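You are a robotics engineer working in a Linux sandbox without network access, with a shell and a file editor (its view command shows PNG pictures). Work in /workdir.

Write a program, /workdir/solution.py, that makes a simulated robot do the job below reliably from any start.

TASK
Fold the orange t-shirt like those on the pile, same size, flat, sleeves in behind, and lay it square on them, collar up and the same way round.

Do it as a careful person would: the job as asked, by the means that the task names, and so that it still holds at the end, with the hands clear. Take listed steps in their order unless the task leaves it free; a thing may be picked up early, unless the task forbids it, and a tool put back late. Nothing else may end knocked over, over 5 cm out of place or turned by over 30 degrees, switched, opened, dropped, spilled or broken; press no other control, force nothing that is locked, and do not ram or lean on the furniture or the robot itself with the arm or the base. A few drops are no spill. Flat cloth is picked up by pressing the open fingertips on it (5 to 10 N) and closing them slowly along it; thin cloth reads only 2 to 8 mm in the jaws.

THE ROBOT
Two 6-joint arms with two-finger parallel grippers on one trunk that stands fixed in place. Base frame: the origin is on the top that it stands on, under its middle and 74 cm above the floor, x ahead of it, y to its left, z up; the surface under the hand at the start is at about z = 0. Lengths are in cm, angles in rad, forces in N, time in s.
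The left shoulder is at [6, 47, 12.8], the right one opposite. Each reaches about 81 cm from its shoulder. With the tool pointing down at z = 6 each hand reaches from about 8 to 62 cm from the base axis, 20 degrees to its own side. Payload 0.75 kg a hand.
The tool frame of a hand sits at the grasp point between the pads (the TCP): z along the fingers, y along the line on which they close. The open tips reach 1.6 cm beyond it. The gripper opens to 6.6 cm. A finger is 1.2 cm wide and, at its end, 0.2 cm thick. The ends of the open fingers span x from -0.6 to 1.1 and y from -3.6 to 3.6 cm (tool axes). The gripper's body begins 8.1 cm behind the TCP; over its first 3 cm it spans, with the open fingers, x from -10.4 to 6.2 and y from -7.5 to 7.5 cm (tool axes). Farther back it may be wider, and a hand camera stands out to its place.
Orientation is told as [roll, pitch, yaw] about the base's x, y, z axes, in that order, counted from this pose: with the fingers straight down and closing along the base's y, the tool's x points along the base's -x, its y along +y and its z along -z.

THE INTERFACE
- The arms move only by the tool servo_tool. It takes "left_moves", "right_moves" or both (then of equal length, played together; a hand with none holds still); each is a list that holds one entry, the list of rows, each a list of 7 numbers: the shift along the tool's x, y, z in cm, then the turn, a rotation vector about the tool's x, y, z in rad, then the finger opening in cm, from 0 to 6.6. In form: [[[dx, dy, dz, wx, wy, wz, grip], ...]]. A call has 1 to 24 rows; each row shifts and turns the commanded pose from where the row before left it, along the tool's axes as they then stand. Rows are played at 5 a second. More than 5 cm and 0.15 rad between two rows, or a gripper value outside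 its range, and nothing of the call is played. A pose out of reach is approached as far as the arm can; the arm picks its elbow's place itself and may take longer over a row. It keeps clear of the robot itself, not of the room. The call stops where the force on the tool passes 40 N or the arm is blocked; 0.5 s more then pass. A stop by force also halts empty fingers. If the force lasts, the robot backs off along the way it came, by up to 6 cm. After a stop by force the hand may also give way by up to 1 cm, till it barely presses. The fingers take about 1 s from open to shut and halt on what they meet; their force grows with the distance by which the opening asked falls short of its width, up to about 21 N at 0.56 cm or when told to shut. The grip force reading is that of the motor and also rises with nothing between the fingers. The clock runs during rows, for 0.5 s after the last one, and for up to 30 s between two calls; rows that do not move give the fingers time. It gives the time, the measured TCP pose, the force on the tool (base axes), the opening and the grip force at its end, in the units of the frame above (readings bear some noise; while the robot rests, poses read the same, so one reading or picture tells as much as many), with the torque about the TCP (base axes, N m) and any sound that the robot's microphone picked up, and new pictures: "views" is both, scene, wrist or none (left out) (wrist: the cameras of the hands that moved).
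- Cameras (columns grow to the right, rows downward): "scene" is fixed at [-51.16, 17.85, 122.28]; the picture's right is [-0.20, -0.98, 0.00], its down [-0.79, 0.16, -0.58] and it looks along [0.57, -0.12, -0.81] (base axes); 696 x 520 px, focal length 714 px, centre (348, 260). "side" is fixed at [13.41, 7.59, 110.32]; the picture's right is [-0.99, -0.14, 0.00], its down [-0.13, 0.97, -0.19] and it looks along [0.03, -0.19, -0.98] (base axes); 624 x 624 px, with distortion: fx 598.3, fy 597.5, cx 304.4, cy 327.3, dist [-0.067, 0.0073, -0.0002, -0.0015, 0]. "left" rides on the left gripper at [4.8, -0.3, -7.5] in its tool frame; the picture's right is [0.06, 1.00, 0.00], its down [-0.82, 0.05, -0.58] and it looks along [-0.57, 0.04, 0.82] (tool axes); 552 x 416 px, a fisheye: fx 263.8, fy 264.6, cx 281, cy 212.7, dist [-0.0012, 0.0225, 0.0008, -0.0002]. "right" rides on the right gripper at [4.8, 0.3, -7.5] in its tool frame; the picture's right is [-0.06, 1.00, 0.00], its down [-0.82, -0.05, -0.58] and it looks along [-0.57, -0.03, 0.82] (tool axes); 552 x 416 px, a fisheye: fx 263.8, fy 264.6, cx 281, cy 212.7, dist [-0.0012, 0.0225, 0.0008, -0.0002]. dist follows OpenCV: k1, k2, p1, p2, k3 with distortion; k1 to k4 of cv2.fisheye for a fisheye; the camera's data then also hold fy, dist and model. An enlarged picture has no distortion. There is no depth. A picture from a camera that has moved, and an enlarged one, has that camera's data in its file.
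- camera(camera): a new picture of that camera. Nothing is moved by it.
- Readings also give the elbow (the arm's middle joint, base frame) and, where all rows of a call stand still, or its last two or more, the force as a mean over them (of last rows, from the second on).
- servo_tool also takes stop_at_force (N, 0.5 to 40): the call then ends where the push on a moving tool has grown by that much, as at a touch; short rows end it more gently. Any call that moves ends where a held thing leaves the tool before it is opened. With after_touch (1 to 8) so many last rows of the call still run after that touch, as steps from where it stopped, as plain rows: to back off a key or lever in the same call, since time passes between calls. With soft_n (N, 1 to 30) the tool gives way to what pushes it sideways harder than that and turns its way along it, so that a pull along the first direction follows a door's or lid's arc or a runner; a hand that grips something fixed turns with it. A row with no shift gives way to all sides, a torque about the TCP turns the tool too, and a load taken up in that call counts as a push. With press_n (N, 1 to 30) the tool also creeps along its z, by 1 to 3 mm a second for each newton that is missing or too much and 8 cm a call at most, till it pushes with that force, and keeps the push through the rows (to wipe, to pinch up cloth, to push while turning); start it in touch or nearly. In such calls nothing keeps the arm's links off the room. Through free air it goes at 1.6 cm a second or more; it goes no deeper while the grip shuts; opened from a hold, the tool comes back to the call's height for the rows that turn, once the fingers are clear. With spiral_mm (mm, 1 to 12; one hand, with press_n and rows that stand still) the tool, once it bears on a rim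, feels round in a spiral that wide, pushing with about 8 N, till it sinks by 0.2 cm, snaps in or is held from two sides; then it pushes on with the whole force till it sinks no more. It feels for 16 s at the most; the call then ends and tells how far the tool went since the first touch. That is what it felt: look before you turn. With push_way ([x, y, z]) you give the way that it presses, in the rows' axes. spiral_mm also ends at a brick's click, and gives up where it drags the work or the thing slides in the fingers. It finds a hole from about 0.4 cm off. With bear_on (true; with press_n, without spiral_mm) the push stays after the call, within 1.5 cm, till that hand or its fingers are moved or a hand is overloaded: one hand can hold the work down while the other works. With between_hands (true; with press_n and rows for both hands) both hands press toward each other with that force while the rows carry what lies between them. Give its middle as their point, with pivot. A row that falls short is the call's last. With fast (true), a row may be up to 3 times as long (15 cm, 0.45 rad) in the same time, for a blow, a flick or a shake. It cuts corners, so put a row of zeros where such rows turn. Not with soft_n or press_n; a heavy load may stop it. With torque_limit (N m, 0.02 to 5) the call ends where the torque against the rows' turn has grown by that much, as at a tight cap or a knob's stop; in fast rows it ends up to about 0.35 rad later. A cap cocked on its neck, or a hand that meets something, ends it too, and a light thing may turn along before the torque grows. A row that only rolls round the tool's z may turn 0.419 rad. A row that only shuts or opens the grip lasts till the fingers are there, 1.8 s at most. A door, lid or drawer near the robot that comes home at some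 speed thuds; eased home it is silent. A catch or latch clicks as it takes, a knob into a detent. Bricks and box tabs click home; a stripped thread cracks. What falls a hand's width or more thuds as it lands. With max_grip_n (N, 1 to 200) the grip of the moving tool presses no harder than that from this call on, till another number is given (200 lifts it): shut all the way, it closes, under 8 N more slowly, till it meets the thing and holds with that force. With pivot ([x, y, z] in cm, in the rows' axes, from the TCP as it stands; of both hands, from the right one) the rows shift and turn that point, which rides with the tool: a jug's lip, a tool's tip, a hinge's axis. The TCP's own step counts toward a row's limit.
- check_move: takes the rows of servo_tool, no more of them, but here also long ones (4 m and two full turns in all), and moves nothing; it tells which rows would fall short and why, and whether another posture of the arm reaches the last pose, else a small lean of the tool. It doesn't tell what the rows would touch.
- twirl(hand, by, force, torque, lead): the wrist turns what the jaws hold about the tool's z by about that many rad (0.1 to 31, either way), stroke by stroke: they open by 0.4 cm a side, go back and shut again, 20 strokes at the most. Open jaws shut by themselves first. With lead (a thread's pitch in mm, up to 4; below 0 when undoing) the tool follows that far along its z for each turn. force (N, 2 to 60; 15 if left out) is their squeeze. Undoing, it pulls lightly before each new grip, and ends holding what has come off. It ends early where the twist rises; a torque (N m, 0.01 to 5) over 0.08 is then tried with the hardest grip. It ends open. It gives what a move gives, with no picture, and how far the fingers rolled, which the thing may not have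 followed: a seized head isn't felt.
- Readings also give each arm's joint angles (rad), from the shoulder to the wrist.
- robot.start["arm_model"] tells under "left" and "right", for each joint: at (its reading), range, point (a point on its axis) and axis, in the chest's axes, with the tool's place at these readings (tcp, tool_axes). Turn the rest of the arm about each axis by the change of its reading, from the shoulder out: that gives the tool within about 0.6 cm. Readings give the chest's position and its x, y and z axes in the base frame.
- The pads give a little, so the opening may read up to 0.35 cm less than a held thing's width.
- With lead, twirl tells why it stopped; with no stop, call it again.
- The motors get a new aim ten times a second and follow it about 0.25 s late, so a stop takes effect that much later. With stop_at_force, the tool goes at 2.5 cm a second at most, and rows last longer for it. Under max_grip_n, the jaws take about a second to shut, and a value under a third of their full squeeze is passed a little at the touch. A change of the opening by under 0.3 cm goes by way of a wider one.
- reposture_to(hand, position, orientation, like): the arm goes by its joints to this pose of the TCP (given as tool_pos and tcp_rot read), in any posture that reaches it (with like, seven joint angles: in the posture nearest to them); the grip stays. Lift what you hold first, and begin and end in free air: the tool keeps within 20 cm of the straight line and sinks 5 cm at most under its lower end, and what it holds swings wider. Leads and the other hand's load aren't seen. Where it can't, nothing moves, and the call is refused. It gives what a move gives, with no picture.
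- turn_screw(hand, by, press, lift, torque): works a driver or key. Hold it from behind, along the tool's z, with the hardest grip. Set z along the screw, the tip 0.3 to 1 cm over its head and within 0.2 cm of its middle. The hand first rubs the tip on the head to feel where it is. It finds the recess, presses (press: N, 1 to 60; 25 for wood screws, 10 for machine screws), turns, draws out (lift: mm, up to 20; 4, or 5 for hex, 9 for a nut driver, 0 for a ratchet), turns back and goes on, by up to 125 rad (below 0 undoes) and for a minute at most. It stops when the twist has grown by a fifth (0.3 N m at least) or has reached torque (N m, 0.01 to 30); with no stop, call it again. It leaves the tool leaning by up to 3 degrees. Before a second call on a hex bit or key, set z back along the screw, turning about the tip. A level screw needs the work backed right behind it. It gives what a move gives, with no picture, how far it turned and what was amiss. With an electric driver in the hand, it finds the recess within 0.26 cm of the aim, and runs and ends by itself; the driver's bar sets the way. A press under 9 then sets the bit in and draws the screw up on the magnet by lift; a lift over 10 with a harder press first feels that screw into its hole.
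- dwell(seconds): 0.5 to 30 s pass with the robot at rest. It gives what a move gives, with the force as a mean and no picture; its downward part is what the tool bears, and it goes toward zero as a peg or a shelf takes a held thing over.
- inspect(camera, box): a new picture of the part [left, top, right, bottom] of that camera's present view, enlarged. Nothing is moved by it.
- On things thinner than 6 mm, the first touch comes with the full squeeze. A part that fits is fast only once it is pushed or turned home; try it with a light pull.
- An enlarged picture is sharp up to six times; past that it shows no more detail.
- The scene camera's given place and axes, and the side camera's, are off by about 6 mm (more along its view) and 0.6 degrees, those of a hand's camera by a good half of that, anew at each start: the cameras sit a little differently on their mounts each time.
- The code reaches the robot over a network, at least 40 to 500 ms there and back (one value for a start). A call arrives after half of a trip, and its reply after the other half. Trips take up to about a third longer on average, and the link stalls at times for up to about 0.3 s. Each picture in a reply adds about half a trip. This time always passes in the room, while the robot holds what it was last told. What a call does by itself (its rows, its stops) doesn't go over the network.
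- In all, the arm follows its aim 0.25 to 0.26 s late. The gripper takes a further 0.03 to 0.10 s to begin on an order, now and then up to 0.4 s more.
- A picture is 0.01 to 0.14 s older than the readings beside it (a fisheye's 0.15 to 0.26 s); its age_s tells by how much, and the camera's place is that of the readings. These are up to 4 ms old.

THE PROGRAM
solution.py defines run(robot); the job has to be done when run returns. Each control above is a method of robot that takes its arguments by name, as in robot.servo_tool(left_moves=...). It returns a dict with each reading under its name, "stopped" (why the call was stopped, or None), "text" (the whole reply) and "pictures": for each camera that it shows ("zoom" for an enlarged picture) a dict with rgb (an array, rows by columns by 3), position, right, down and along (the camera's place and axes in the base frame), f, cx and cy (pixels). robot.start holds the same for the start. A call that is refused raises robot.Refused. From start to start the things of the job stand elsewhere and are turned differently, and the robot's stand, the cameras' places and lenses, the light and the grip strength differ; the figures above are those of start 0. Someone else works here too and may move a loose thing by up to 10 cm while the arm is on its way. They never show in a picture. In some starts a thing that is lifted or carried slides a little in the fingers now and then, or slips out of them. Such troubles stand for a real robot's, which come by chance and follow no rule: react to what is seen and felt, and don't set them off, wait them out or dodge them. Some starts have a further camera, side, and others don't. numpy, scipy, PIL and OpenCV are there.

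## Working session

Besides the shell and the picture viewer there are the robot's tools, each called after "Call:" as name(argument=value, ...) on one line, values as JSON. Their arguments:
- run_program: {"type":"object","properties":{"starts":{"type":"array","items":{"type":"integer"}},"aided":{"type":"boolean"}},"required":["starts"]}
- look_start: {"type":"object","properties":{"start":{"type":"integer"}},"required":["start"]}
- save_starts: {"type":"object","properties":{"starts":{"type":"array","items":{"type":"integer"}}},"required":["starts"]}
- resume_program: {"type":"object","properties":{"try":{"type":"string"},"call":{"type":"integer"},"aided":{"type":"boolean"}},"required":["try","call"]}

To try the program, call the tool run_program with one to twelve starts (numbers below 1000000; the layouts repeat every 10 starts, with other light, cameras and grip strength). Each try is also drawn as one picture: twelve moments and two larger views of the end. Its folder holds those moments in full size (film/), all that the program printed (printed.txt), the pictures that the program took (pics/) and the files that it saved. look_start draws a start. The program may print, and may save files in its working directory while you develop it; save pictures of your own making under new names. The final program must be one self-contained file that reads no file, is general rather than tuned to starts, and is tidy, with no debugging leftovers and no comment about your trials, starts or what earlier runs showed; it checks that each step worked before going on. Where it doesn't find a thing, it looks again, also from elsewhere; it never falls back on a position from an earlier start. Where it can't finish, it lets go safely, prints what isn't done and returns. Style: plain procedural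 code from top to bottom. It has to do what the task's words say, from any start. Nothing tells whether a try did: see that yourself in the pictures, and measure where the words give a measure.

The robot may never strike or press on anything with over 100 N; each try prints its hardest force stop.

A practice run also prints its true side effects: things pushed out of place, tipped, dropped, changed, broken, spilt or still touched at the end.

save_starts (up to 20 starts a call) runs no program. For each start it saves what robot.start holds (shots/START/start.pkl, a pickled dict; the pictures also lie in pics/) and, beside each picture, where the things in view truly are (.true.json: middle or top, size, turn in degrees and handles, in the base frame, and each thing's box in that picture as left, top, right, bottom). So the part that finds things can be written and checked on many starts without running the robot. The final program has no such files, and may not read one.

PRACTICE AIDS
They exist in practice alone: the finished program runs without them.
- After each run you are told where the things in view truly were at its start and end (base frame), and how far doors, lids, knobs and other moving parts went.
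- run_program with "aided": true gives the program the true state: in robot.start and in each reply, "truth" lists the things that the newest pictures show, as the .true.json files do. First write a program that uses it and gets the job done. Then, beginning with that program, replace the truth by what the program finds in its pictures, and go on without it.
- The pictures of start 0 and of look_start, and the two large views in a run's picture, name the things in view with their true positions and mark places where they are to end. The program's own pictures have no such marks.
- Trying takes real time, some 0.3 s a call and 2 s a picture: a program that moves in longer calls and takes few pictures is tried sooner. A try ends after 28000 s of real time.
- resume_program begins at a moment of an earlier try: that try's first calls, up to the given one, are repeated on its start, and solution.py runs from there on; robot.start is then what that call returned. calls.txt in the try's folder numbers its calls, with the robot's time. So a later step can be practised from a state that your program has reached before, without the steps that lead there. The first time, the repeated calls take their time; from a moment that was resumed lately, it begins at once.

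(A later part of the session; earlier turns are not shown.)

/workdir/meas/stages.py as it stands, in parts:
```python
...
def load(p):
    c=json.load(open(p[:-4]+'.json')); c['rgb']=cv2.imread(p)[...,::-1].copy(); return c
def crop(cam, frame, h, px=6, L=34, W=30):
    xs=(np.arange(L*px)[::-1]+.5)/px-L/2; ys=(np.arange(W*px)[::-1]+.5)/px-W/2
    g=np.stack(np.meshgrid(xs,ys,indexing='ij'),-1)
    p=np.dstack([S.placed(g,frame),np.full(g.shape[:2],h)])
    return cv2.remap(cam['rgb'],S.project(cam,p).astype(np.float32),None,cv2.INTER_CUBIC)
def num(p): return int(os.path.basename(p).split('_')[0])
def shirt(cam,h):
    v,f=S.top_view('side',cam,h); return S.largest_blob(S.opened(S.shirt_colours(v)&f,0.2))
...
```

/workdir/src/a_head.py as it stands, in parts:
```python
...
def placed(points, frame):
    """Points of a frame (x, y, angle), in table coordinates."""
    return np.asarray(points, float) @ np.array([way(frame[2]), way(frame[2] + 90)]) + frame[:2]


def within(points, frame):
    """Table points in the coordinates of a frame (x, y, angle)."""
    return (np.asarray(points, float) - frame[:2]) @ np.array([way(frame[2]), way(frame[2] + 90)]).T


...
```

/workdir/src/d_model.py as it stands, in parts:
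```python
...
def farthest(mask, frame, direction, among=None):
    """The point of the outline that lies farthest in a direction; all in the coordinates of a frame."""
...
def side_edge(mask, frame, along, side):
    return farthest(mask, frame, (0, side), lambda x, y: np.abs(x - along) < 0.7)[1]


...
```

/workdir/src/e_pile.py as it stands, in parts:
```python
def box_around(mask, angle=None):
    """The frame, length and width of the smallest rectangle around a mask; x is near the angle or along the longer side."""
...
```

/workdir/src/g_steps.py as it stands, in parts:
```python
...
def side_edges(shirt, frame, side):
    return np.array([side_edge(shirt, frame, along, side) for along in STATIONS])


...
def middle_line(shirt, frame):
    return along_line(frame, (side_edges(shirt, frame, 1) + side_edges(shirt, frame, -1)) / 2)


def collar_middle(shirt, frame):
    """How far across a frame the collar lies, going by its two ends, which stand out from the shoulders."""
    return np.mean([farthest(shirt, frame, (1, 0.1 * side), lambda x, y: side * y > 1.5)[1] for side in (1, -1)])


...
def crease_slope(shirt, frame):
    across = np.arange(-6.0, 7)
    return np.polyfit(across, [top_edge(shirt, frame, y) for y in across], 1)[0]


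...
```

View /workdir/meas/st031_0.png

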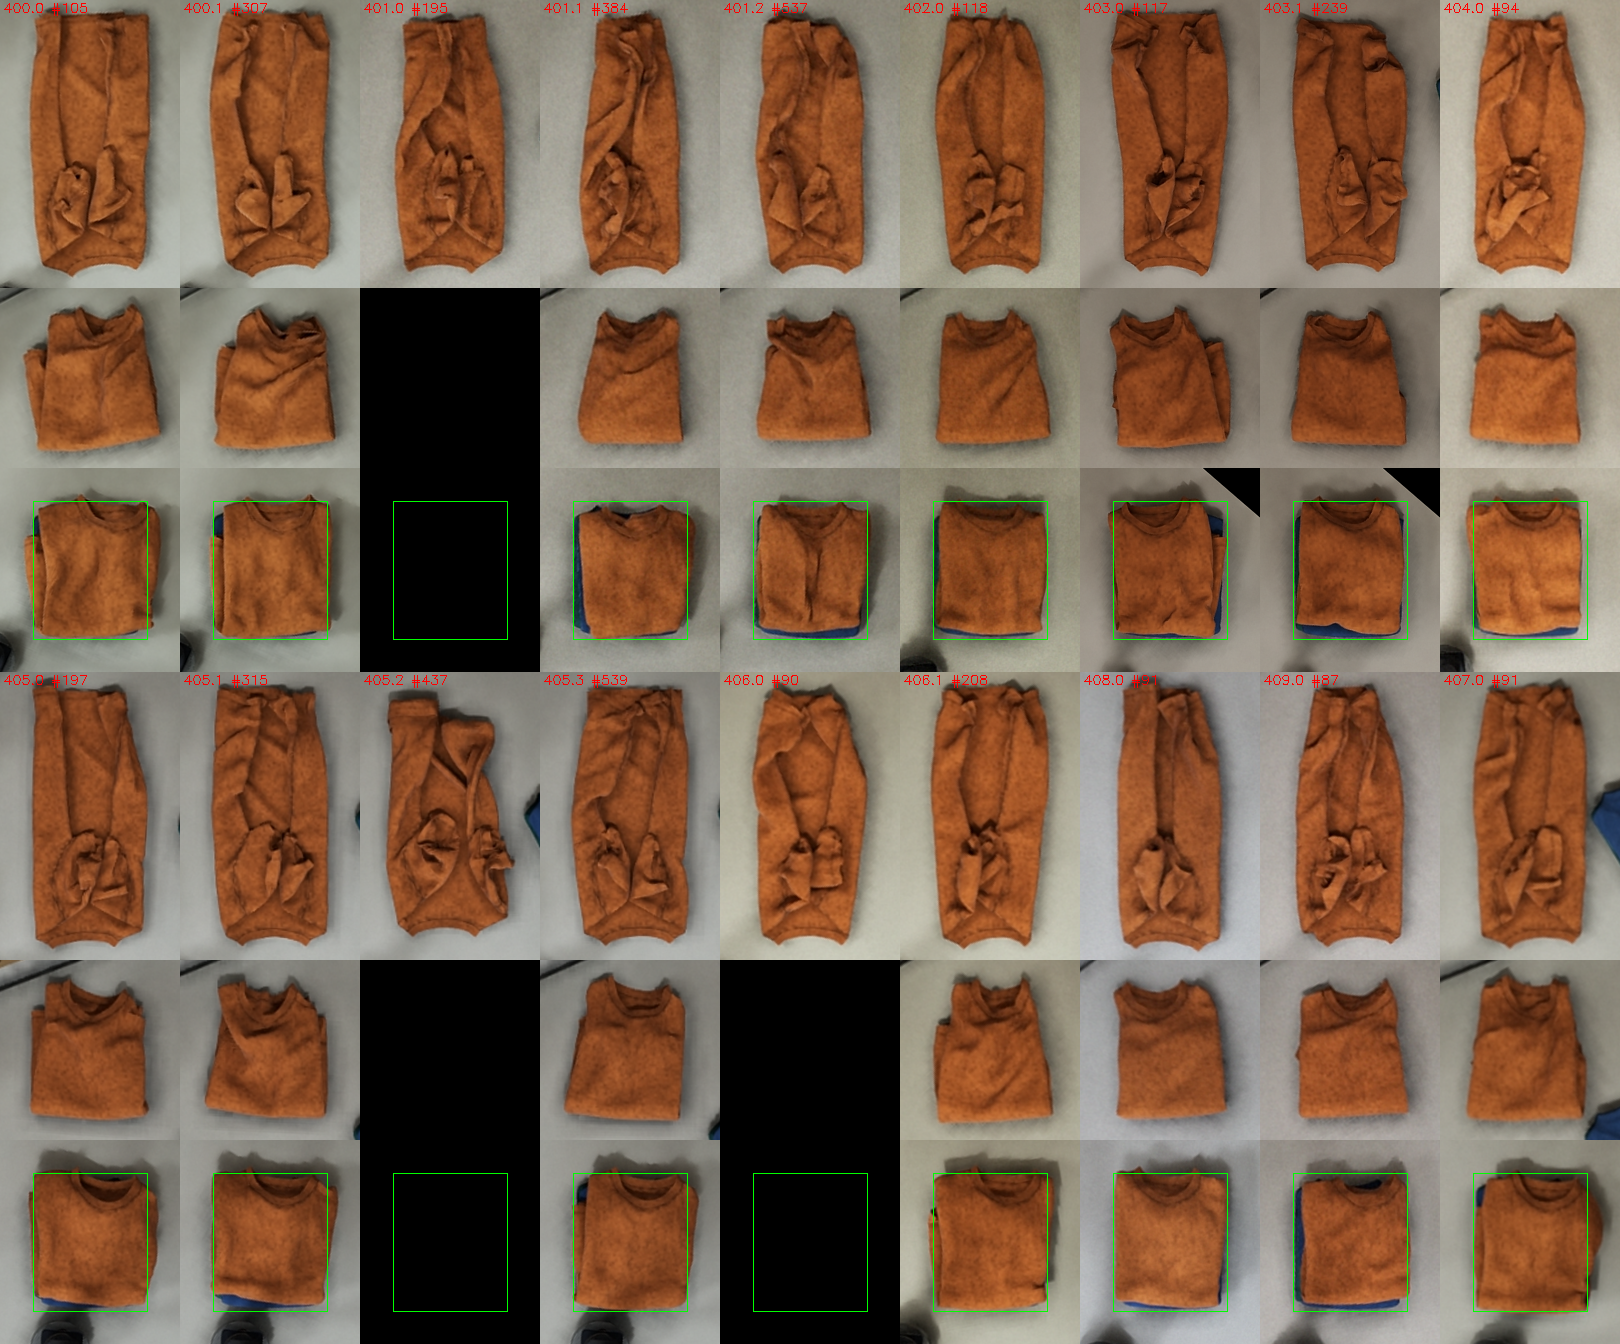

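View /workdir/meas/st031_1.png

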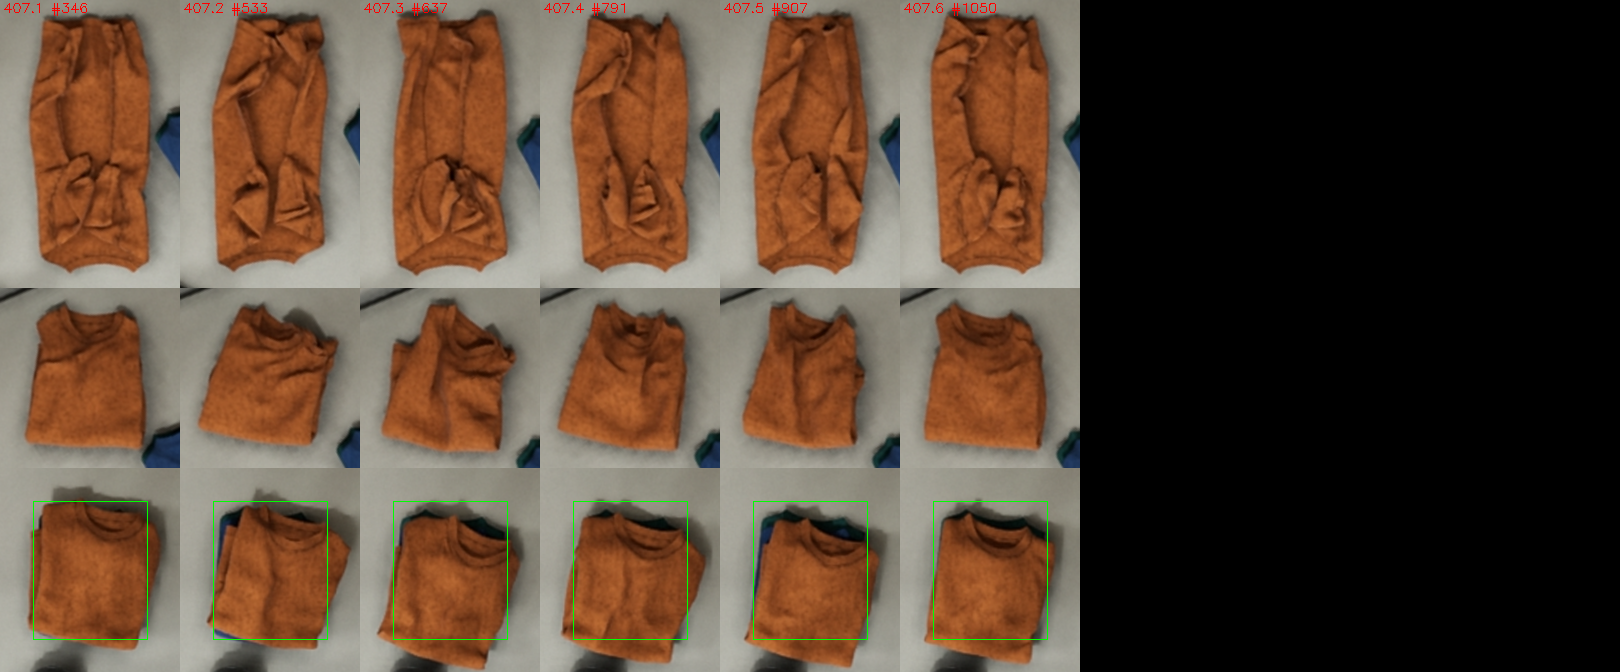

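```bash
cd /workdir; ls runs | awk -F_start '{a[$1]=a[$1]" "$2} END{for(k in a) print k,a[k]}' | sort | tail -8; for r in 026 027 028 029; do f=$(ls -d runs/${r}_start* | head -1); echo == $r; grep -n -E "hinge = |slope \+|fold_in\(shirt, frame, (True|False)|half = |for leeway" $f/solution.py | cut -c1-170; done
```

```text
023  203
024  203
025  203
026  203
027  300 301 302 303 304 305 306 307 308 309 310 311
029  320 321 322 323 324 325 326 327 328 329 335 337
030  340 341 342 343 344 345 347 348 351 355 356 359
031  400 401 402 403 404 405 406 407 408 409
== 026
936:    for leeway in (2.3, 2.9, 3.5):
958:    half = state["pile"]["width"] / 2 - 0.7
960:    shirt, frame = fold_in(shirt, frame, True, 1, half)
961:    shirt, frame = fold_in(shirt, frame, False, 1, half - 0.8)
963:    shirt, frame = fold_in(shirt, frame, True, -1, half - surplus)
964:    shirt, frame = fold_in(shirt, frame, False, -1, half - 1.3)
== 027
960:    for leeway in (2.3, 2.9, 3.5):
982:    half = state["pile"]["width"] / 2 - 0.7
984:    shirt, frame = fold_in(shirt, frame, True, 1, half)
985:    shirt, frame = fold_in(shirt, frame, False, 1, half - 0.8)
987:    shirt, frame = fold_in(shirt, frame, True, -1, half + 0.2 - surplus)
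988:    shirt, frame = fold_in(shirt, frame, False, -1, half - 2.1)
== 028
== 029
967:    for leeway in (2.3, 2.9, 3.5):
989:    half = state["pile"]["width"] / 2 - 1.0
991:    shirt, frame = fold_in(shirt, frame, True, 1, half)
992:    shirt, frame = fold_in(shirt, frame, False, 1, half - 0.8)
994:    shirt, frame = fold_in(shirt, frame, True, -1, half + 0.2 - surplus)
995:    shirt, frame = fold_in(shirt, frame, False, -1, half - 1.9)
1029:        hinge = np.array([*placed([crease, 0], frame), frame[2] + 2.5])
1047:            aim[:2] -= np.clip(1.3 * (slope + 0.02) * held[hand][1], -1.5, 1.5) * way(frame[2])ls: cannot access 'runs/028_start*': No such file or directory
grep: /solution.py: No such file or directory
```

```bash
cd /workdir; (python3 meas/stages.py 029 320 321 322 323 324 325 326 327 328 329 335 337 &  for s in 340 341 342 343 344 345 347 348 351 355 356 359; do echo -n "$s:$(ls runs/030_start$s/pics | grep -c side.png) "; done; echo; L=$(for s in 340 341 342 343 344 345 347 348 351 355 356 359; do [ $(ls runs/030_start$s/pics | grep -c side.png) -gt 8 ] && echo $s; done); python3 meas/stages.py 030 $L; wait); ls meas
```

```text
340:20 341:14 342:24 343:19 344:19 345:22 347:19 348:19 351:1 355:3 356:3 359:3 
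att029.pkl
att030.pkl
att031.pkl
big.png
big.py
end031.png
end31.py
st029_0.png
st030_0.png
st031_0.png
st031_1.png
stages.py
```

View /workdir/meas/st029_0.png

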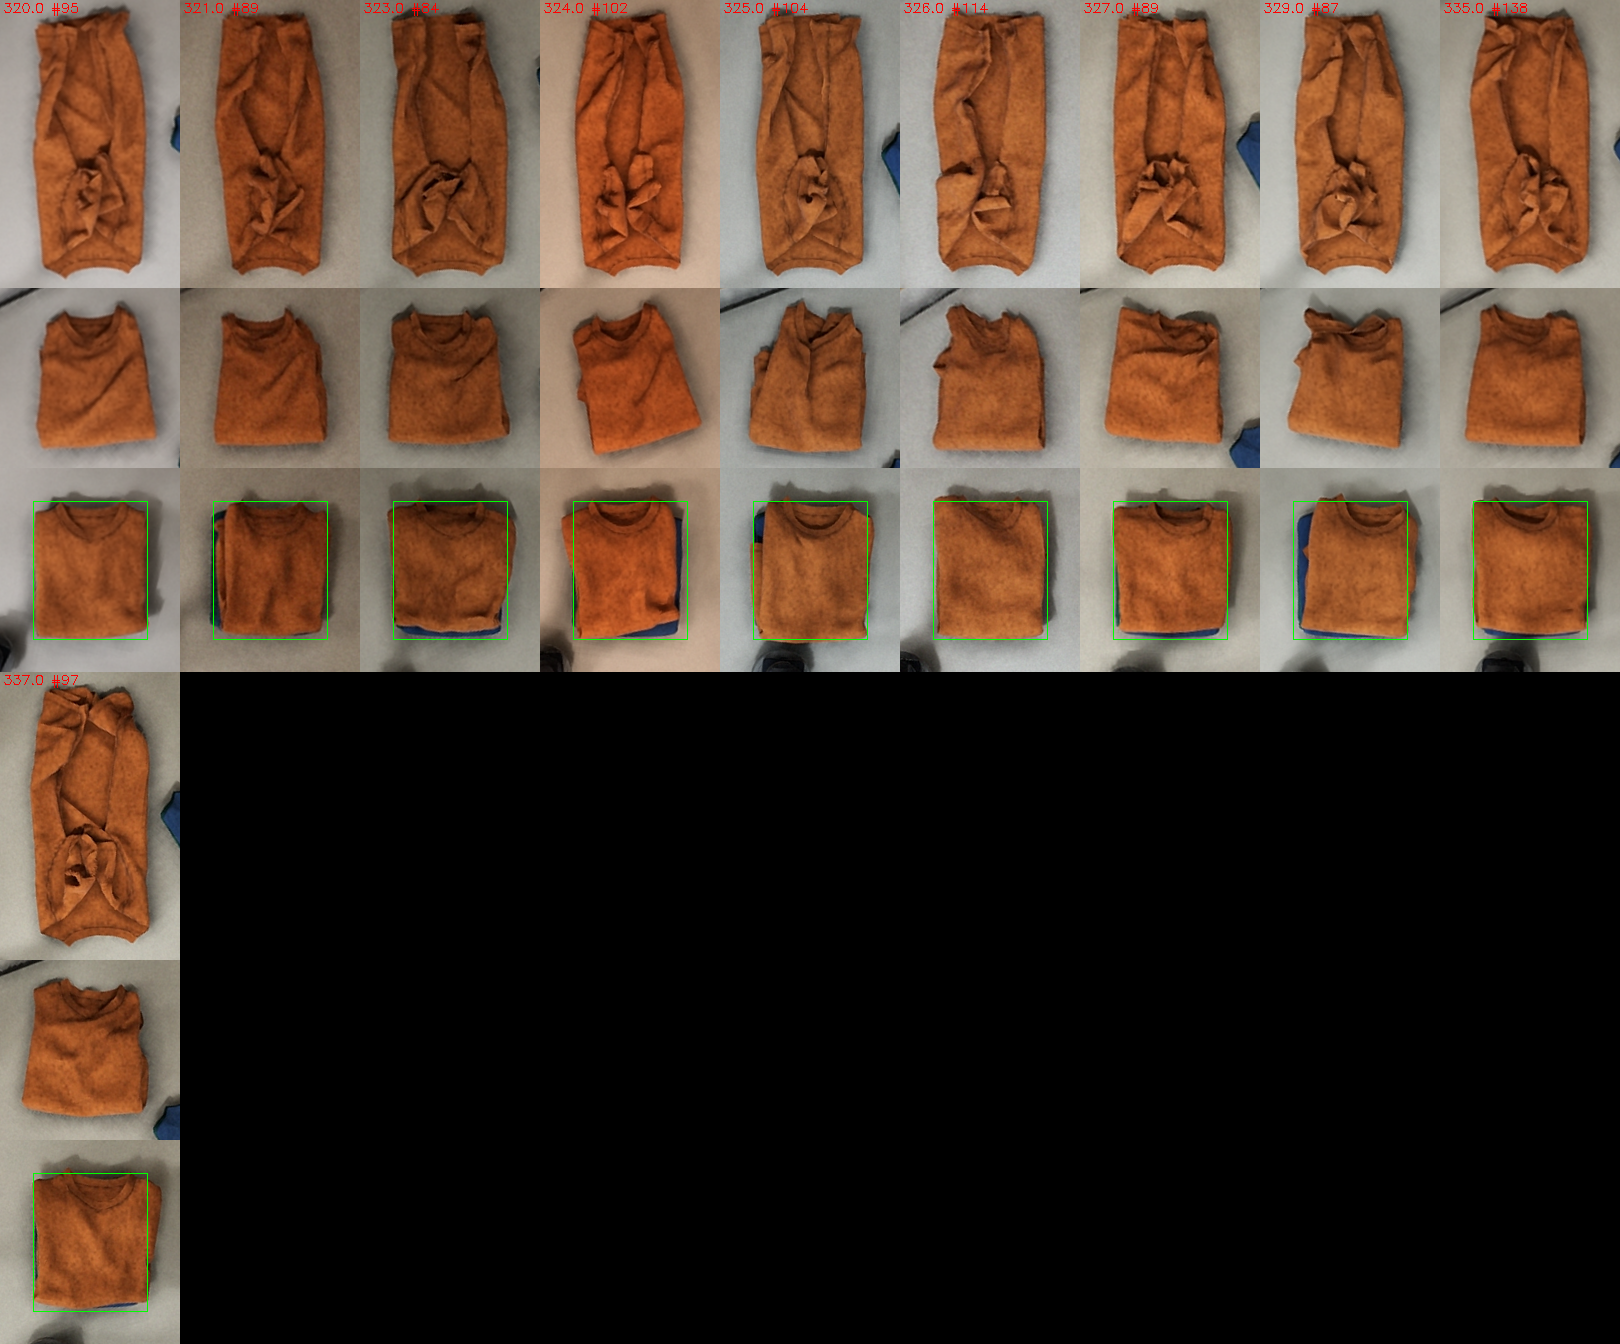

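View /workdir/meas/st030_0.png

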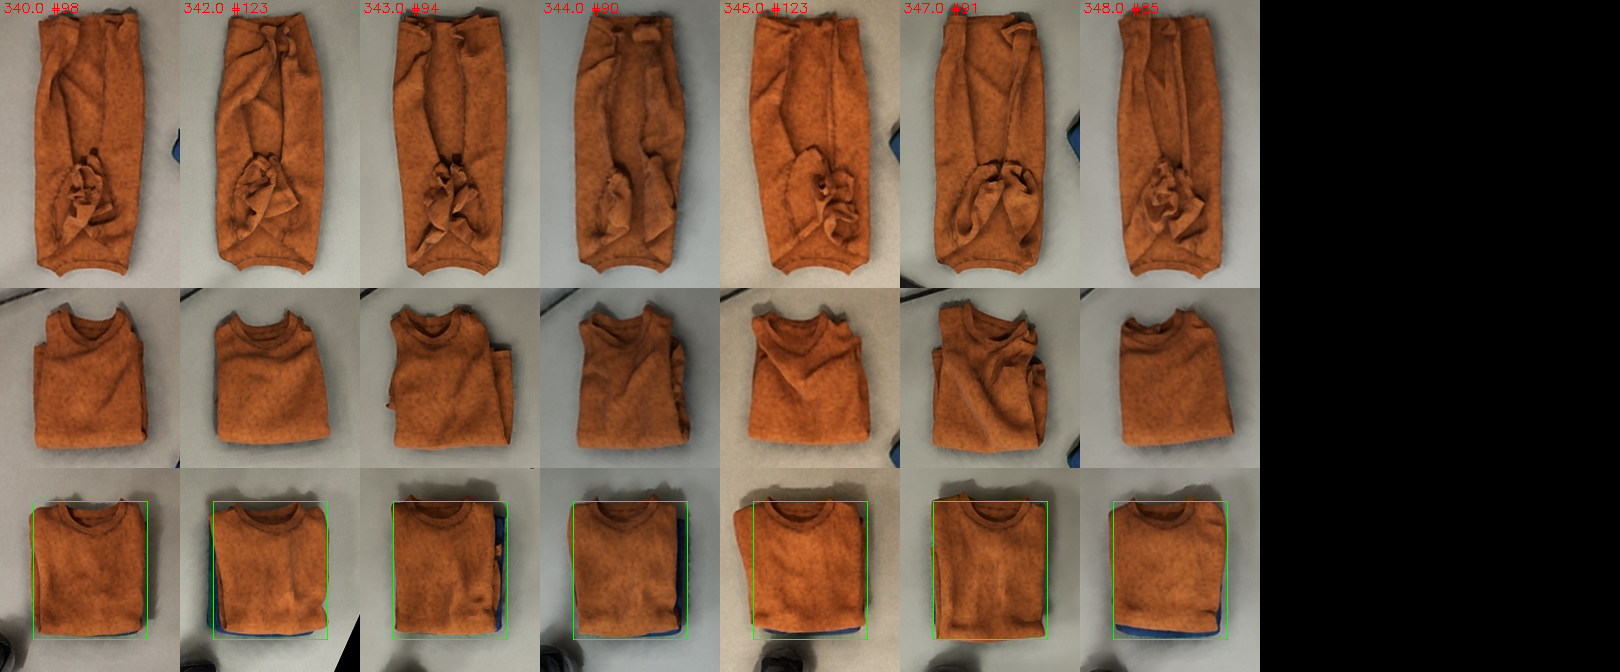

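```bash
cd /workdir; cat > meas/feat.py <<'EOF'
import sys; sys.path.insert(0,'/workdir/meas')
from stages import *
rows=[];M={}
def ledge(m,f,side):
    top=S.farthest(m,f,(1,0))[0]
    e=np.array([side*S.side_edge(m,f,top-d,side) for d in np.arange(4.5,12.1,0.5)])
    return max(e[j]-e[i] for i in range(len(e)) for j in range(i,min(i+7,len(e))))
for run in ('029','030','031'):
    for s,(fr,out) in pickle.load(open(f'meas/att{run}.pkl','rb')).items():
        for k,a in enumerate(out):
            if 'end' not in a: continue
            m=shirt(load(a['strip']),0.7); f,l,w=S.box_around(m,152); f=S.middle_line(m,S.middle_line(m,f))
            R,L=S.side_edges(m,f,1),-S.side_edges(m,f,-1)
            m2=shirt(load(a['half']),1.5); sl=np.degrees(S.crease_slope(m2,f)); f2=np.array([*S.box_around(m2,f[2]-180)[0][:2],f[2]-180-sl/2])
            c=load(a['end']);m3=shirt(c,5.7); f3,l3,w3=S.box_around(m3,fr[2])
            par=S.within(np.array(c['position'][:2]),f3)[1]/100
            M[f'{s}.{k}']=dict(m=m,f=f,m2=m2,f2=f2,m3=m3,f3=f3,fr=fr,a=a)
            r=[L[:3].mean(),R[:3].mean(),L[3:6].mean(),R[3:6].mean(),L[7:].mean(),R[7:].mean(),S.collar_middle(m,f),sl,ledge(m2,f2,1),ledge(m2,f2,-1),S.collar_middle(m2,f2),ledge(m3,f3,1),ledge(m3,f3,-1),S.collar_middle(m3,f3),w3,l3,f3[2]-fr[2],*S.within(f3[:2],fr),par]
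            rows.append(r)
            print(f'{s}.{k} hem %4.1f %4.1f mid %4.1f %4.1f top %4.1f %4.1f col %4.1f | slope %5.1f ledge %3.1f %3.1f col %4.1f | ledge %3.1f %3.1f col %4.1f w %4.1f l %4.1f turn %5.1f at %4.1f %4.1f par %5.2f'%tuple(r))
print(np.mean(rows,0).round(2)); print(np.std(rows,0).round(2))
pickle.dump((M,rows),open('meas/feat.pkl','wb'))
EOF
python3 meas/feat.py
```

```text
320.0 hem  8.4  7.7 mid  8.7  9.1 top  8.9  8.9 col  0.8 | slope  -5.4 ledge 0.9 0.4 col -0.9 | ledge 0.1 0.0 col -0.2 w 18.9 l 22.7 turn   0.4 at  0.0 -0.2 par  0.11
321.0 hem  8.1  8.1 mid  9.1  9.1 top  8.3  8.4 col -0.7 | slope   0.5 ledge 0.7 1.1 col  1.5 | ledge 0.3 0.0 col  0.2 w 19.5 l 22.4 turn  -0.6 at  0.2 -0.5 par  0.28
323.0 hem  8.9  7.0 mid  9.1  9.3 top  9.4  9.3 col -0.2 | slope  -1.4 ledge 0.6 0.3 col  1.4 | ledge 0.0 0.1 col  0.4 w 21.2 l 21.9 turn  -0.0 at  0.8 -0.3 par  0.06
324.0 hem  8.1  7.9 mid  9.2  9.1 top  8.6  8.9 col  2.6 | slope -13.4 ledge 0.6 0.7 col  0.2 | ledge 0.0 0.0 col -1.0 w 19.0 l 23.2 turn   4.4 at  0.6  1.3 par  0.22
325.0 hem  8.2  7.9 mid  8.5  8.6 top  8.7  8.6 col -0.2 | slope   1.7 ledge 3.6 0.5 col -2.3 | ledge 2.2 0.0 col -0.4 w 20.2 l 23.8 turn  -4.8 at -0.2  0.1 par  0.14
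326.0 hem  8.7  8.8 mid  9.2  9.1 top  8.3  8.6 col -0.2 | slope  -0.5 ledge 2.3 1.1 col  1.5 | ledge 0.2 0.2 col  1.6 w 18.5 l 23.9 turn   1.4 at  0.5 -0.3 par -0.04
327.0 hem  8.4  7.7 mid  9.1  9.4 top  9.0  9.0 col  1.7 | slope   5.3 ledge 0.5 0.2 col  3.0 | ledge 0.0 0.0 col -1.3 w 19.9 l 21.7 turn   1.2 at  0.4 -0.7 par  0.03
329.0 hem  7.6  7.2 mid  8.8  8.9 top  8.6  8.6 col  0.7 | slope  10.4 ledge 1.9 0.3 col  0.5 | ledge 0.8 0.4 col -0.7 w 18.8 l 22.7 turn  -4.7 at  0.8 -1.7 par -0.10
335.0 hem  8.9  9.1 mid  9.9  9.6 top  9.1  9.1 col -1.7 | slope   4.2 ledge 0.8 0.3 col  1.3 | ledge 0.1 0.1 col  1.7 w 19.9 l 22.4 turn  -1.4 at  0.6 -0.3 par -0.04
337.0 hem  8.5  8.8 mid  9.7  9.8 top  9.3  9.3 col  1.2 | slope   2.3 ledge 0.6 0.9 col -0.6 | ledge 0.0 0.0 col  0.1 w 21.5 l 23.2 turn  -3.5 at  0.3 -0.7 par  0.10
340.0 hem  8.6  8.4 mid  9.1  9.1 top  8.7  8.7 col  1.1 | slope  -4.5 ledge 2.0 0.9 col -0.3 | ledge 0.1 0.0 col -0.8 w 19.6 l 22.6 turn   1.4 at  0.2  0.1 par  0.10
342.0 hem  7.7  7.7 mid  8.8  8.8 top  8.8  8.8 col  0.6 | slope  -1.7 ledge 0.1 0.8 col  1.2 | ledge 0.0 0.1 col  0.2 w 19.6 l 22.1 turn   2.1 at  0.2 -0.1 par  0.39
343.0 hem  8.9  9.1 mid  9.4  9.3 top  8.4  8.4 col -0.0 | slope  -1.8 ledge 1.1 3.6 col  2.6 | ledge 0.1 1.0 col  1.1 w 18.2 l 23.1 turn  -0.0 at  0.9  0.6 par -0.14
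344.0 hem  7.9  7.9 mid  8.8  9.3 top  8.5  8.3 col  0.6 | slope  -2.1 ledge 0.5 1.9 col  1.2 | ledge 0.0 0.0 col -0.7 w 18.2 l 23.1 turn   3.6 at  0.5  0.7 par -0.11
345.0 hem  9.3  9.3 mid 10.1  9.9 top  9.1  9.3 col -0.2 | slope   4.2 ledge 0.5 1.0 col  2.0 | ledge 0.0 0.1 col -0.1 w 22.2 l 22.5 turn  -0.1 at  0.9  1.6 par  0.02
347.0 hem  8.5  8.6 mid  9.2  9.1 top  9.0  8.9 col -0.0 | slope  -0.7 ledge 1.6 1.9 col -1.0 | ledge 0.5 0.1 col -0.8 w 19.3 l 24.9 turn  -1.2 at  0.4  0.2 par  0.11
348.0 hem  7.7  7.7 mid  8.5  8.6 top  8.3  8.4 col -0.5 | slope  -4.8 ledge 0.4 0.5 col  2.1 | ledge 0.1 0.1 col  1.0 w 19.5 l 22.6 turn   1.3 at  0.9  0.2 par  0.07
400.0 hem  9.3  9.5 mid  9.8  9.7 top  9.1  9.3 col  2.7 | slope  -7.7 ledge 4.1 0.7 col -3.0 | ledge 2.5 0.1 col -3.2 w 22.5 l 23.4 turn  -0.0 at  0.6 -0.5 par  0.19
400.1 hem  9.1  9.7 mid  9.9  9.2 top  8.8  9.2 col  1.8 | slope  -3.6 ledge 3.2 0.2 col -2.8 | ledge 2.2 0.0 col -1.5 w 20.3 l 23.2 turn   2.0 at  0.4 -0.4 par  0.20
401.1 hem  6.4  6.0 mid  7.3  7.5 top  8.1  8.1 col  0.6 | slope  -1.6 ledge 0.9 0.3 col -0.6 | ledge 0.1 0.0 col  0.4 w 19.3 l 21.7 turn   4.2 at -0.1 -1.7 par  0.21
401.2 hem  7.8  7.6 mid  8.4  8.8 top  8.5  8.5 col  0.5 | slope   0.3 ledge 0.6 0.8 col  0.2 | ledge 0.2 0.1 col  0.9 w 18.6 l 21.9 turn  -4.4 at  0.5 -0.4 par  0.16
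402.0 hem  8.0  8.2 mid  9.2  8.8 top  8.3  8.3 col  0.2 | slope  -0.4 ledge 0.3 0.9 col  0.4 | ledge 0.0 0.4 col  0.9 w 18.2 l 22.3 turn  -2.1 at  0.4 -0.3 par  0.18
403.0 hem  9.7  9.2 mid  9.2  9.5 top  8.1  8.0 col -0.3 | slope  -2.6 ledge 0.7 3.8 col  2.7 | ledge 0.3 2.7 col  1.7 w 19.5 l 23.6 turn   3.9 at  0.2 -0.0 par  0.11
403.1 hem  9.0  7.9 mid  9.4  9.5 top  8.5  8.6 col -0.6 | slope   2.6 ledge 0.6 0.8 col  1.6 | ledge 0.1 0.4 col  1.1 w 17.7 l 22.6 turn  -2.5 at  0.9 -0.2 par  0.08
404.0 hem  8.0  6.8 mid  8.7  9.0 top  8.5  8.5 col  1.2 | slope   0.8 ledge 0.6 0.2 col  0.6 | ledge 0.0 0.0 col -0.8 w 18.6 l 22.8 turn   4.8 at  1.0  0.5 par  0.22
405.0 hem  8.7  7.4 mid  9.1  9.5 top  9.1  9.2 col -1.1 | slope   2.8 ledge 0.5 0.5 col -0.9 | ledge 0.0 0.3 col -2.1 w 21.3 l 22.9 turn  -1.3 at  0.8 -0.5 par  0.14
405.1 hem  8.8  8.5 mid  9.4  9.6 top  9.3  9.3 col  0.1 | slope   6.0 ledge 0.5 1.6 col  0.8 | ledge 0.0 0.0 col -0.5 w 21.0 l 21.7 turn  -7.1 at  1.0  0.0 par  0.13
405.3 hem  8.4  8.5 mid  9.3  9.3 top  8.7  9.7 col  2.2 | slope   0.7 ledge 1.1 0.1 col -0.6 | ledge 2.2 0.0 col -1.2 w 20.4 l 23.2 turn  -5.0 at  0.4 -0.4 par  0.14
406.1 hem  9.2  9.3 mid  9.7  9.6 top  8.5  8.5 col  1.5 | slope  -4.6 ledge 2.6 0.6 col -1.7 | ledge 1.0 0.2 col -1.9 w 20.6 l 23.6 turn  -3.8 at  0.5  0.1 par  0.05
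408.0 hem  7.4  7.1 mid  8.3  8.5 top  8.4  8.4 col -0.5 | slope  -1.7 ledge 0.3 0.4 col  2.3 | ledge 0.0 0.0 col  0.7 w 18.7 l 22.9 turn  -0.4 at  0.7 -0.1 par -0.12
409.0 hem  7.1  6.5 mid  8.5  8.6 top  8.8  8.8 col  1.6 | slope  -3.8 ledge 0.8 0.5 col -1.4 | ledge 0.2 0.1 col -0.9 w 18.4 l 21.4 turn   2.7 at  0.5 -0.7 par  0.11
407.0 hem  8.4  8.7 mid  9.5  9.2 top  8.8  8.9 col  1.4 | slope  -1.3 ledge 0.7 0.7 col -0.3 | ledge 0.9 0.8 col -0.4 w 21.1 l 23.4 turn  -6.7 at -0.4 -1.1 par  0.02
407.1 hem  8.6  9.1 mid 10.1  9.8 top  9.1  9.1 col  1.6 | slope   2.4 ledge 0.6 0.4 col -0.2 | ledge 1.2 0.2 col -1.2 w 21.4 l 23.4 turn -11.3 at -0.4 -0.0 par -0.00
407.2 hem  7.6  8.6 mid  9.5  8.9 top  8.8  8.8 col -0.6 | slope   5.6 ledge 1.2 0.0 col  1.2 | ledge 0.2 0.0 col  0.3 w 20.6 l 22.3 turn -15.9 at -1.5 -1.3 par  0.00
407.3 hem  8.7  8.1 mid  9.0  9.1 top  8.9  9.2 col  0.9 | slope   1.2 ledge 4.4 3.3 col  0.4 | ledge 0.6 0.1 col -2.3 w 20.3 l 24.0 turn -16.3 at -3.2  0.3 par -0.01
407.4 hem  8.2  8.8 mid  9.7  9.4 top  8.7  9.0 col  0.4 | slope   8.5 ledge 1.1 0.6 col -0.5 | ledge 0.3 0.1 col  0.1 w 21.4 l 23.4 turn -13.8 at -3.1 -0.5 par  0.00
407.5 hem  7.8  7.9 mid  9.1  9.1 top  8.9  8.9 col -0.5 | slope   5.7 ledge 1.0 1.6 col -0.3 | ledge 0.6 0.2 col -1.5 w 19.2 l 23.2 turn -11.3 at -3.5 -0.7 par  0.01
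407.6 hem  9.2  9.2 mid  9.7  9.7 top  9.0  8.8 col -0.4 | slope   6.3 ledge 0.9 1.5 col  1.6 | ledge 0.0 0.0 col  1.1 w 19.2 l 22.8 turn -11.3 at -3.0 -0.0 par  0.00
[ 8.370e+00  8.200e+00  9.160e+00  9.170e+00  8.730e+00  8.820e+00
  4.800e-01  2.000e-01  1.200e+00  9.500e-01  3.300e-01  4.500e-01
  2.200e-01 -2.600e-01  1.979e+01  2.286e+01 -2.530e+00  2.000e-02
 -2.000e-01  8.000e-02]
[0.67 0.87 0.55 0.45 0.33 0.38 1.02 4.59 1.07 0.91 1.47 0.7  0.47 1.16
 1.2  0.73 5.59 1.2  0.66 0.11]
```

```bash
cd /workdir; cat > meas/seq.py <<'EOF'
import sys; sys.path.insert(0,'/workdir/meas')
from stages import *
d,a,b=sys.argv[1],int(sys.argv[2]),int(sys.argv[3])
ps=[p for p in sorted(glob.glob(f'runs/{d}/pics/*_side.png'),key=num) if a<=num(p)<=b]
t=[]
for p in ps:
    im=crop(load(p),np.array([32,8,0.]),3.7,px=3,L=60,W=80); cv2.putText(im,str(num(p)),(3,12),0,0.45,(255,0,0),1)
    if len(sys.argv)>4:
        fr=np.array([float(v) for v in sys.argv[4:7]]); q=S.placed([[11,9],[11,-9],[-11,-9],[-11,9]],fr)
        cv2.polylines(im,[np.round(np.c_[48-q[:,1],62-q[:,0]]*3).astype(np.int32)],True,(0,255,0),1)
    t.append(im)
while len(t)%7: t.append(t[0]*0)
cv2.imwrite('meas/seq.png',np.vstack([np.hstack(t[i:i+7]) for i in range(0,len(t),7)])[...,::-1])
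EOF
python3 meas/seq.py 031_start407 340 670 22.2 -2.1 11.3
```

```text
(no output)
```

View /workdir/meas/seq.png

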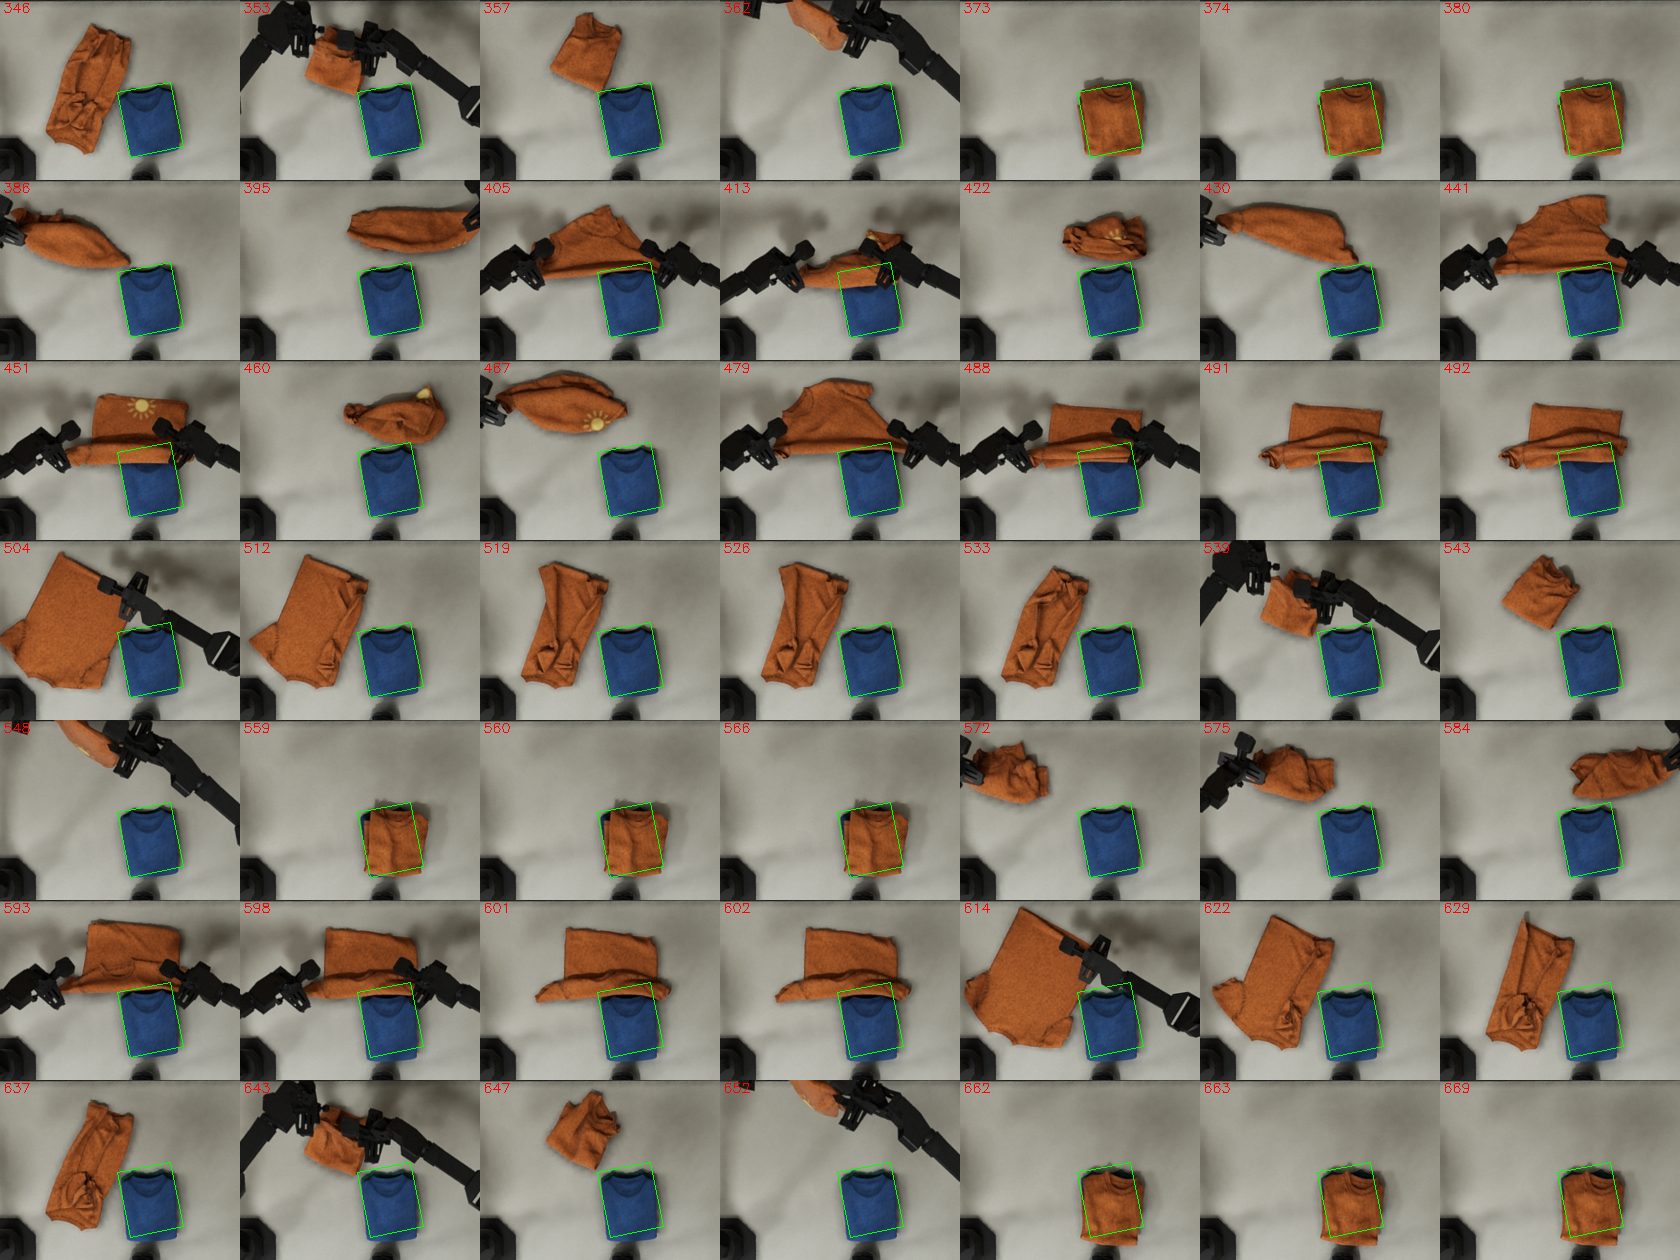

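```bash
cd /workdir; python3 meas/seq.py 031_start401 0 300; ls runs/031_start401/pics | grep png | head -95 | tr '\n' ' '
```

```text
000_left.png 000_right.png 000_scene.png 000_side.png 002_side.png 003_left.png 004_right.png 005_side.png 006_left.png 015_side.png 016_right.png 026_side.png 028_right.png 037_side.png 041_side.png 042_left.png 043_right.png 044_side.png 045_left.png 057_side.png 058_right.png 071_side.png 074_left.png 075_right.png 076_side.png 078_scene.png 079_left.png 083_side.png 084_scene.png 085_left.png 092_side.png 093_right.png 099_side.png 100_right.png 107_side.png 111_left.png 112_right.png 113_side.png 114_left.png 122_side.png 123_right.png 134_side.png 136_right.png 145_side.png 148_side.png 149_scene.png 150_side.png 151_left.png 151_right.png 162_side.png 163_left.png 171_side.png 172_left.png 179_side.png 180_left.png 187_side.png 188_left.png 195_side.png 196_left.png 196_right.png 202_side.png 207_side.png 211_left.png 212_right.png 215_side.png 216_left.png 231_left.png 232_right.png 235_side.png 236_left.png 244_side.png 245_right.png 255_side.png 258_left.png 259_right.png 260_side.png 261_left.png 268_side.png 269_right.png 279_side.png 281_left.png 289_side.png 296_left.png 297_right.png 298_side.png 299_left.png 305_side.png 306_right.png 316_side.png 318_right.png 326_side.png 329_side.png 330_scene.png 331_side.png 332_left.png 
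```

View /workdir/meas/seq.png

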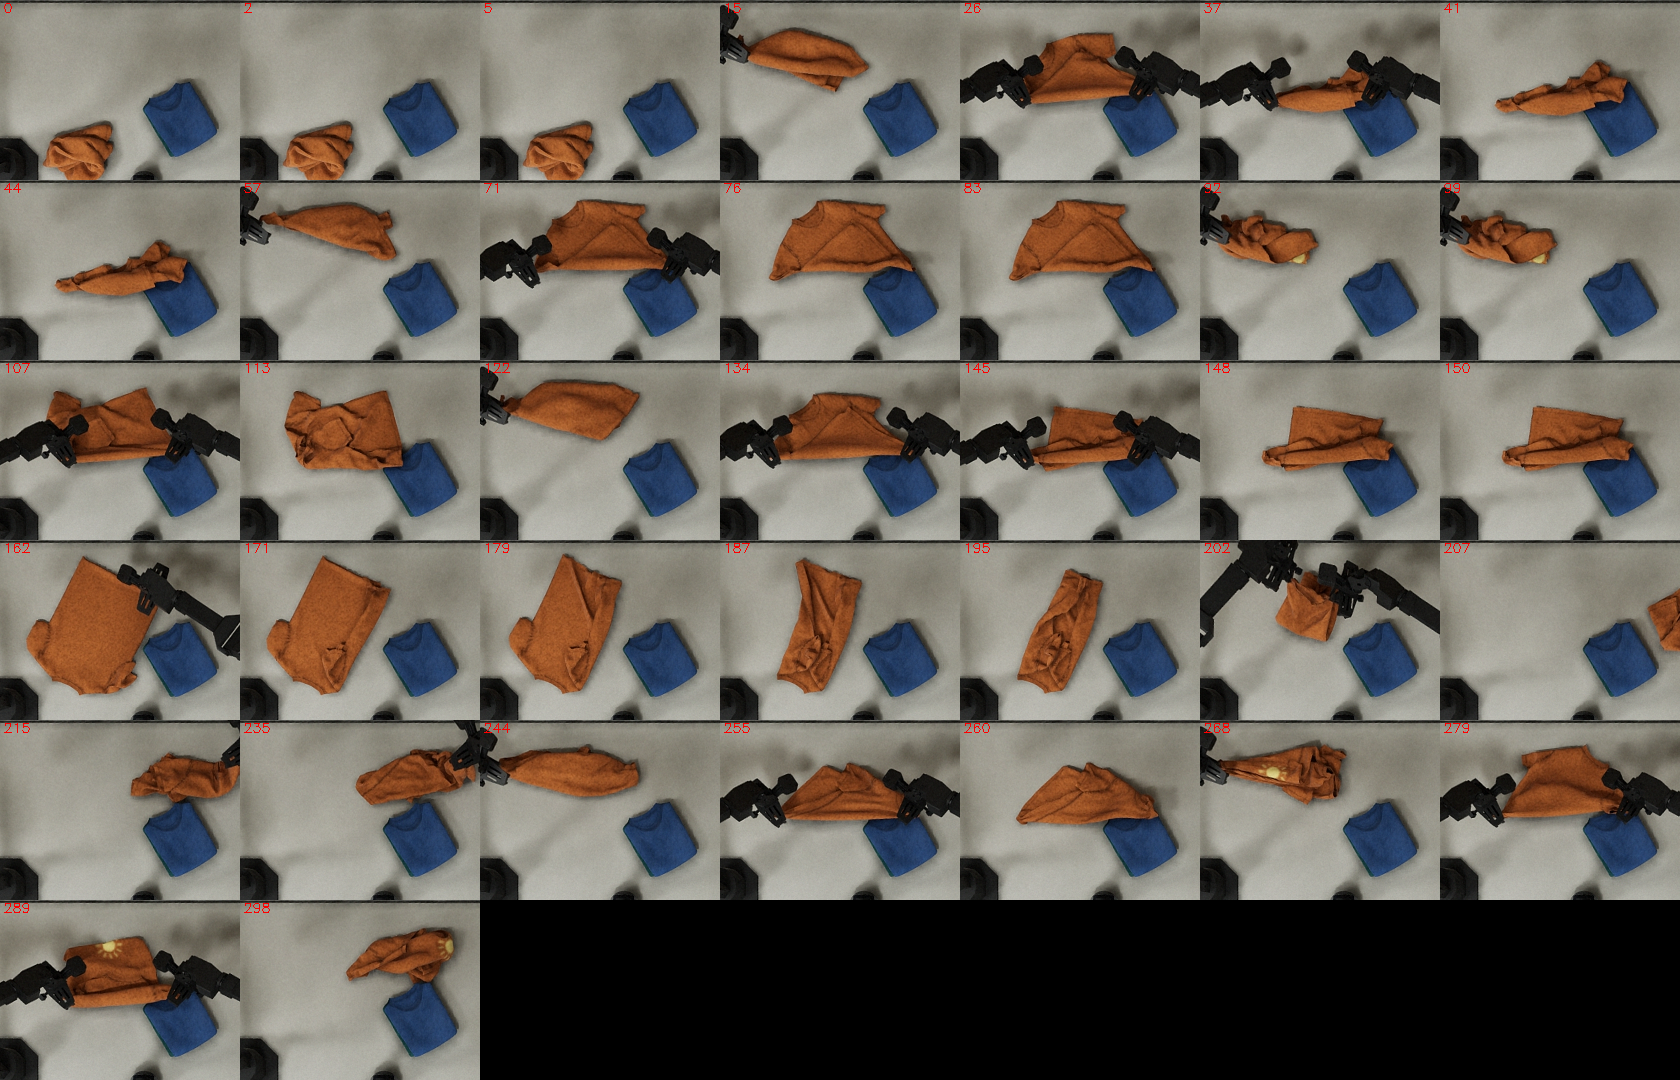

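```bash
cd /workdir; cmp solution.py old/final_a.py && echo same; cat final.sh mk.sh; cat dev/v1.py | head -70; sed -n 195,222p runs/031_start401/calls.txt | tr '\n' ';'
```

```text
same
#!/bin/bash
python3 - <<'P'
import re
s='\n\n\n'.join(open(f'/workdir/src/{f}.py').read().strip('\n') for f in 'a_head b_motion c_vision d_model e_pile f_hands g_steps'.split())
s='\n'.join(l for l in s.split('\n') if not l.endswith('#dbg'))+'\n'
open('/workdir/solution.py','w').write(re.sub(r'\n{4,}','\n\n\n',s))
P
#!/bin/bash
cat src/a_head.py dev/dbg.py src/b_motion.py src/c_vision.py src/d_model.py src/e_pile.py src/f_hands.py src/g_steps.py $1 > solution.py
PATIENCE, FORCE, NOSIDE = 160, False, START >= 350
195 462.3 s servo_tool;196 462.5 s camera;197 466.3 s servo_tool;198 467.8 s servo_tool;199 470.3 s servo_tool;200 472.4 s servo_tool;201 473.9 s servo_tool;202 479.6 s servo_tool;203 484.9 s servo_tool;204 485.1 s camera;205 488.5 s servo_tool;206 490.9 s servo_tool;207 497.8 s servo_tool;208 501.2 s servo_tool;209 502.2 s servo_tool;210 503.1 s servo_tool;211 504.0 s servo_tool;212 504.9 s servo_tool;213 508.3 s servo_tool;214 508.6 s camera;215 511.1 s servo_tool;216 513.7 s servo_tool;217 513.9 s camera;218 514.1 s camera;219 514.5 s camera;220 518.1 s servo_tool;221 519.6 s servo_tool;222 526.9 s servo_tool;
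```

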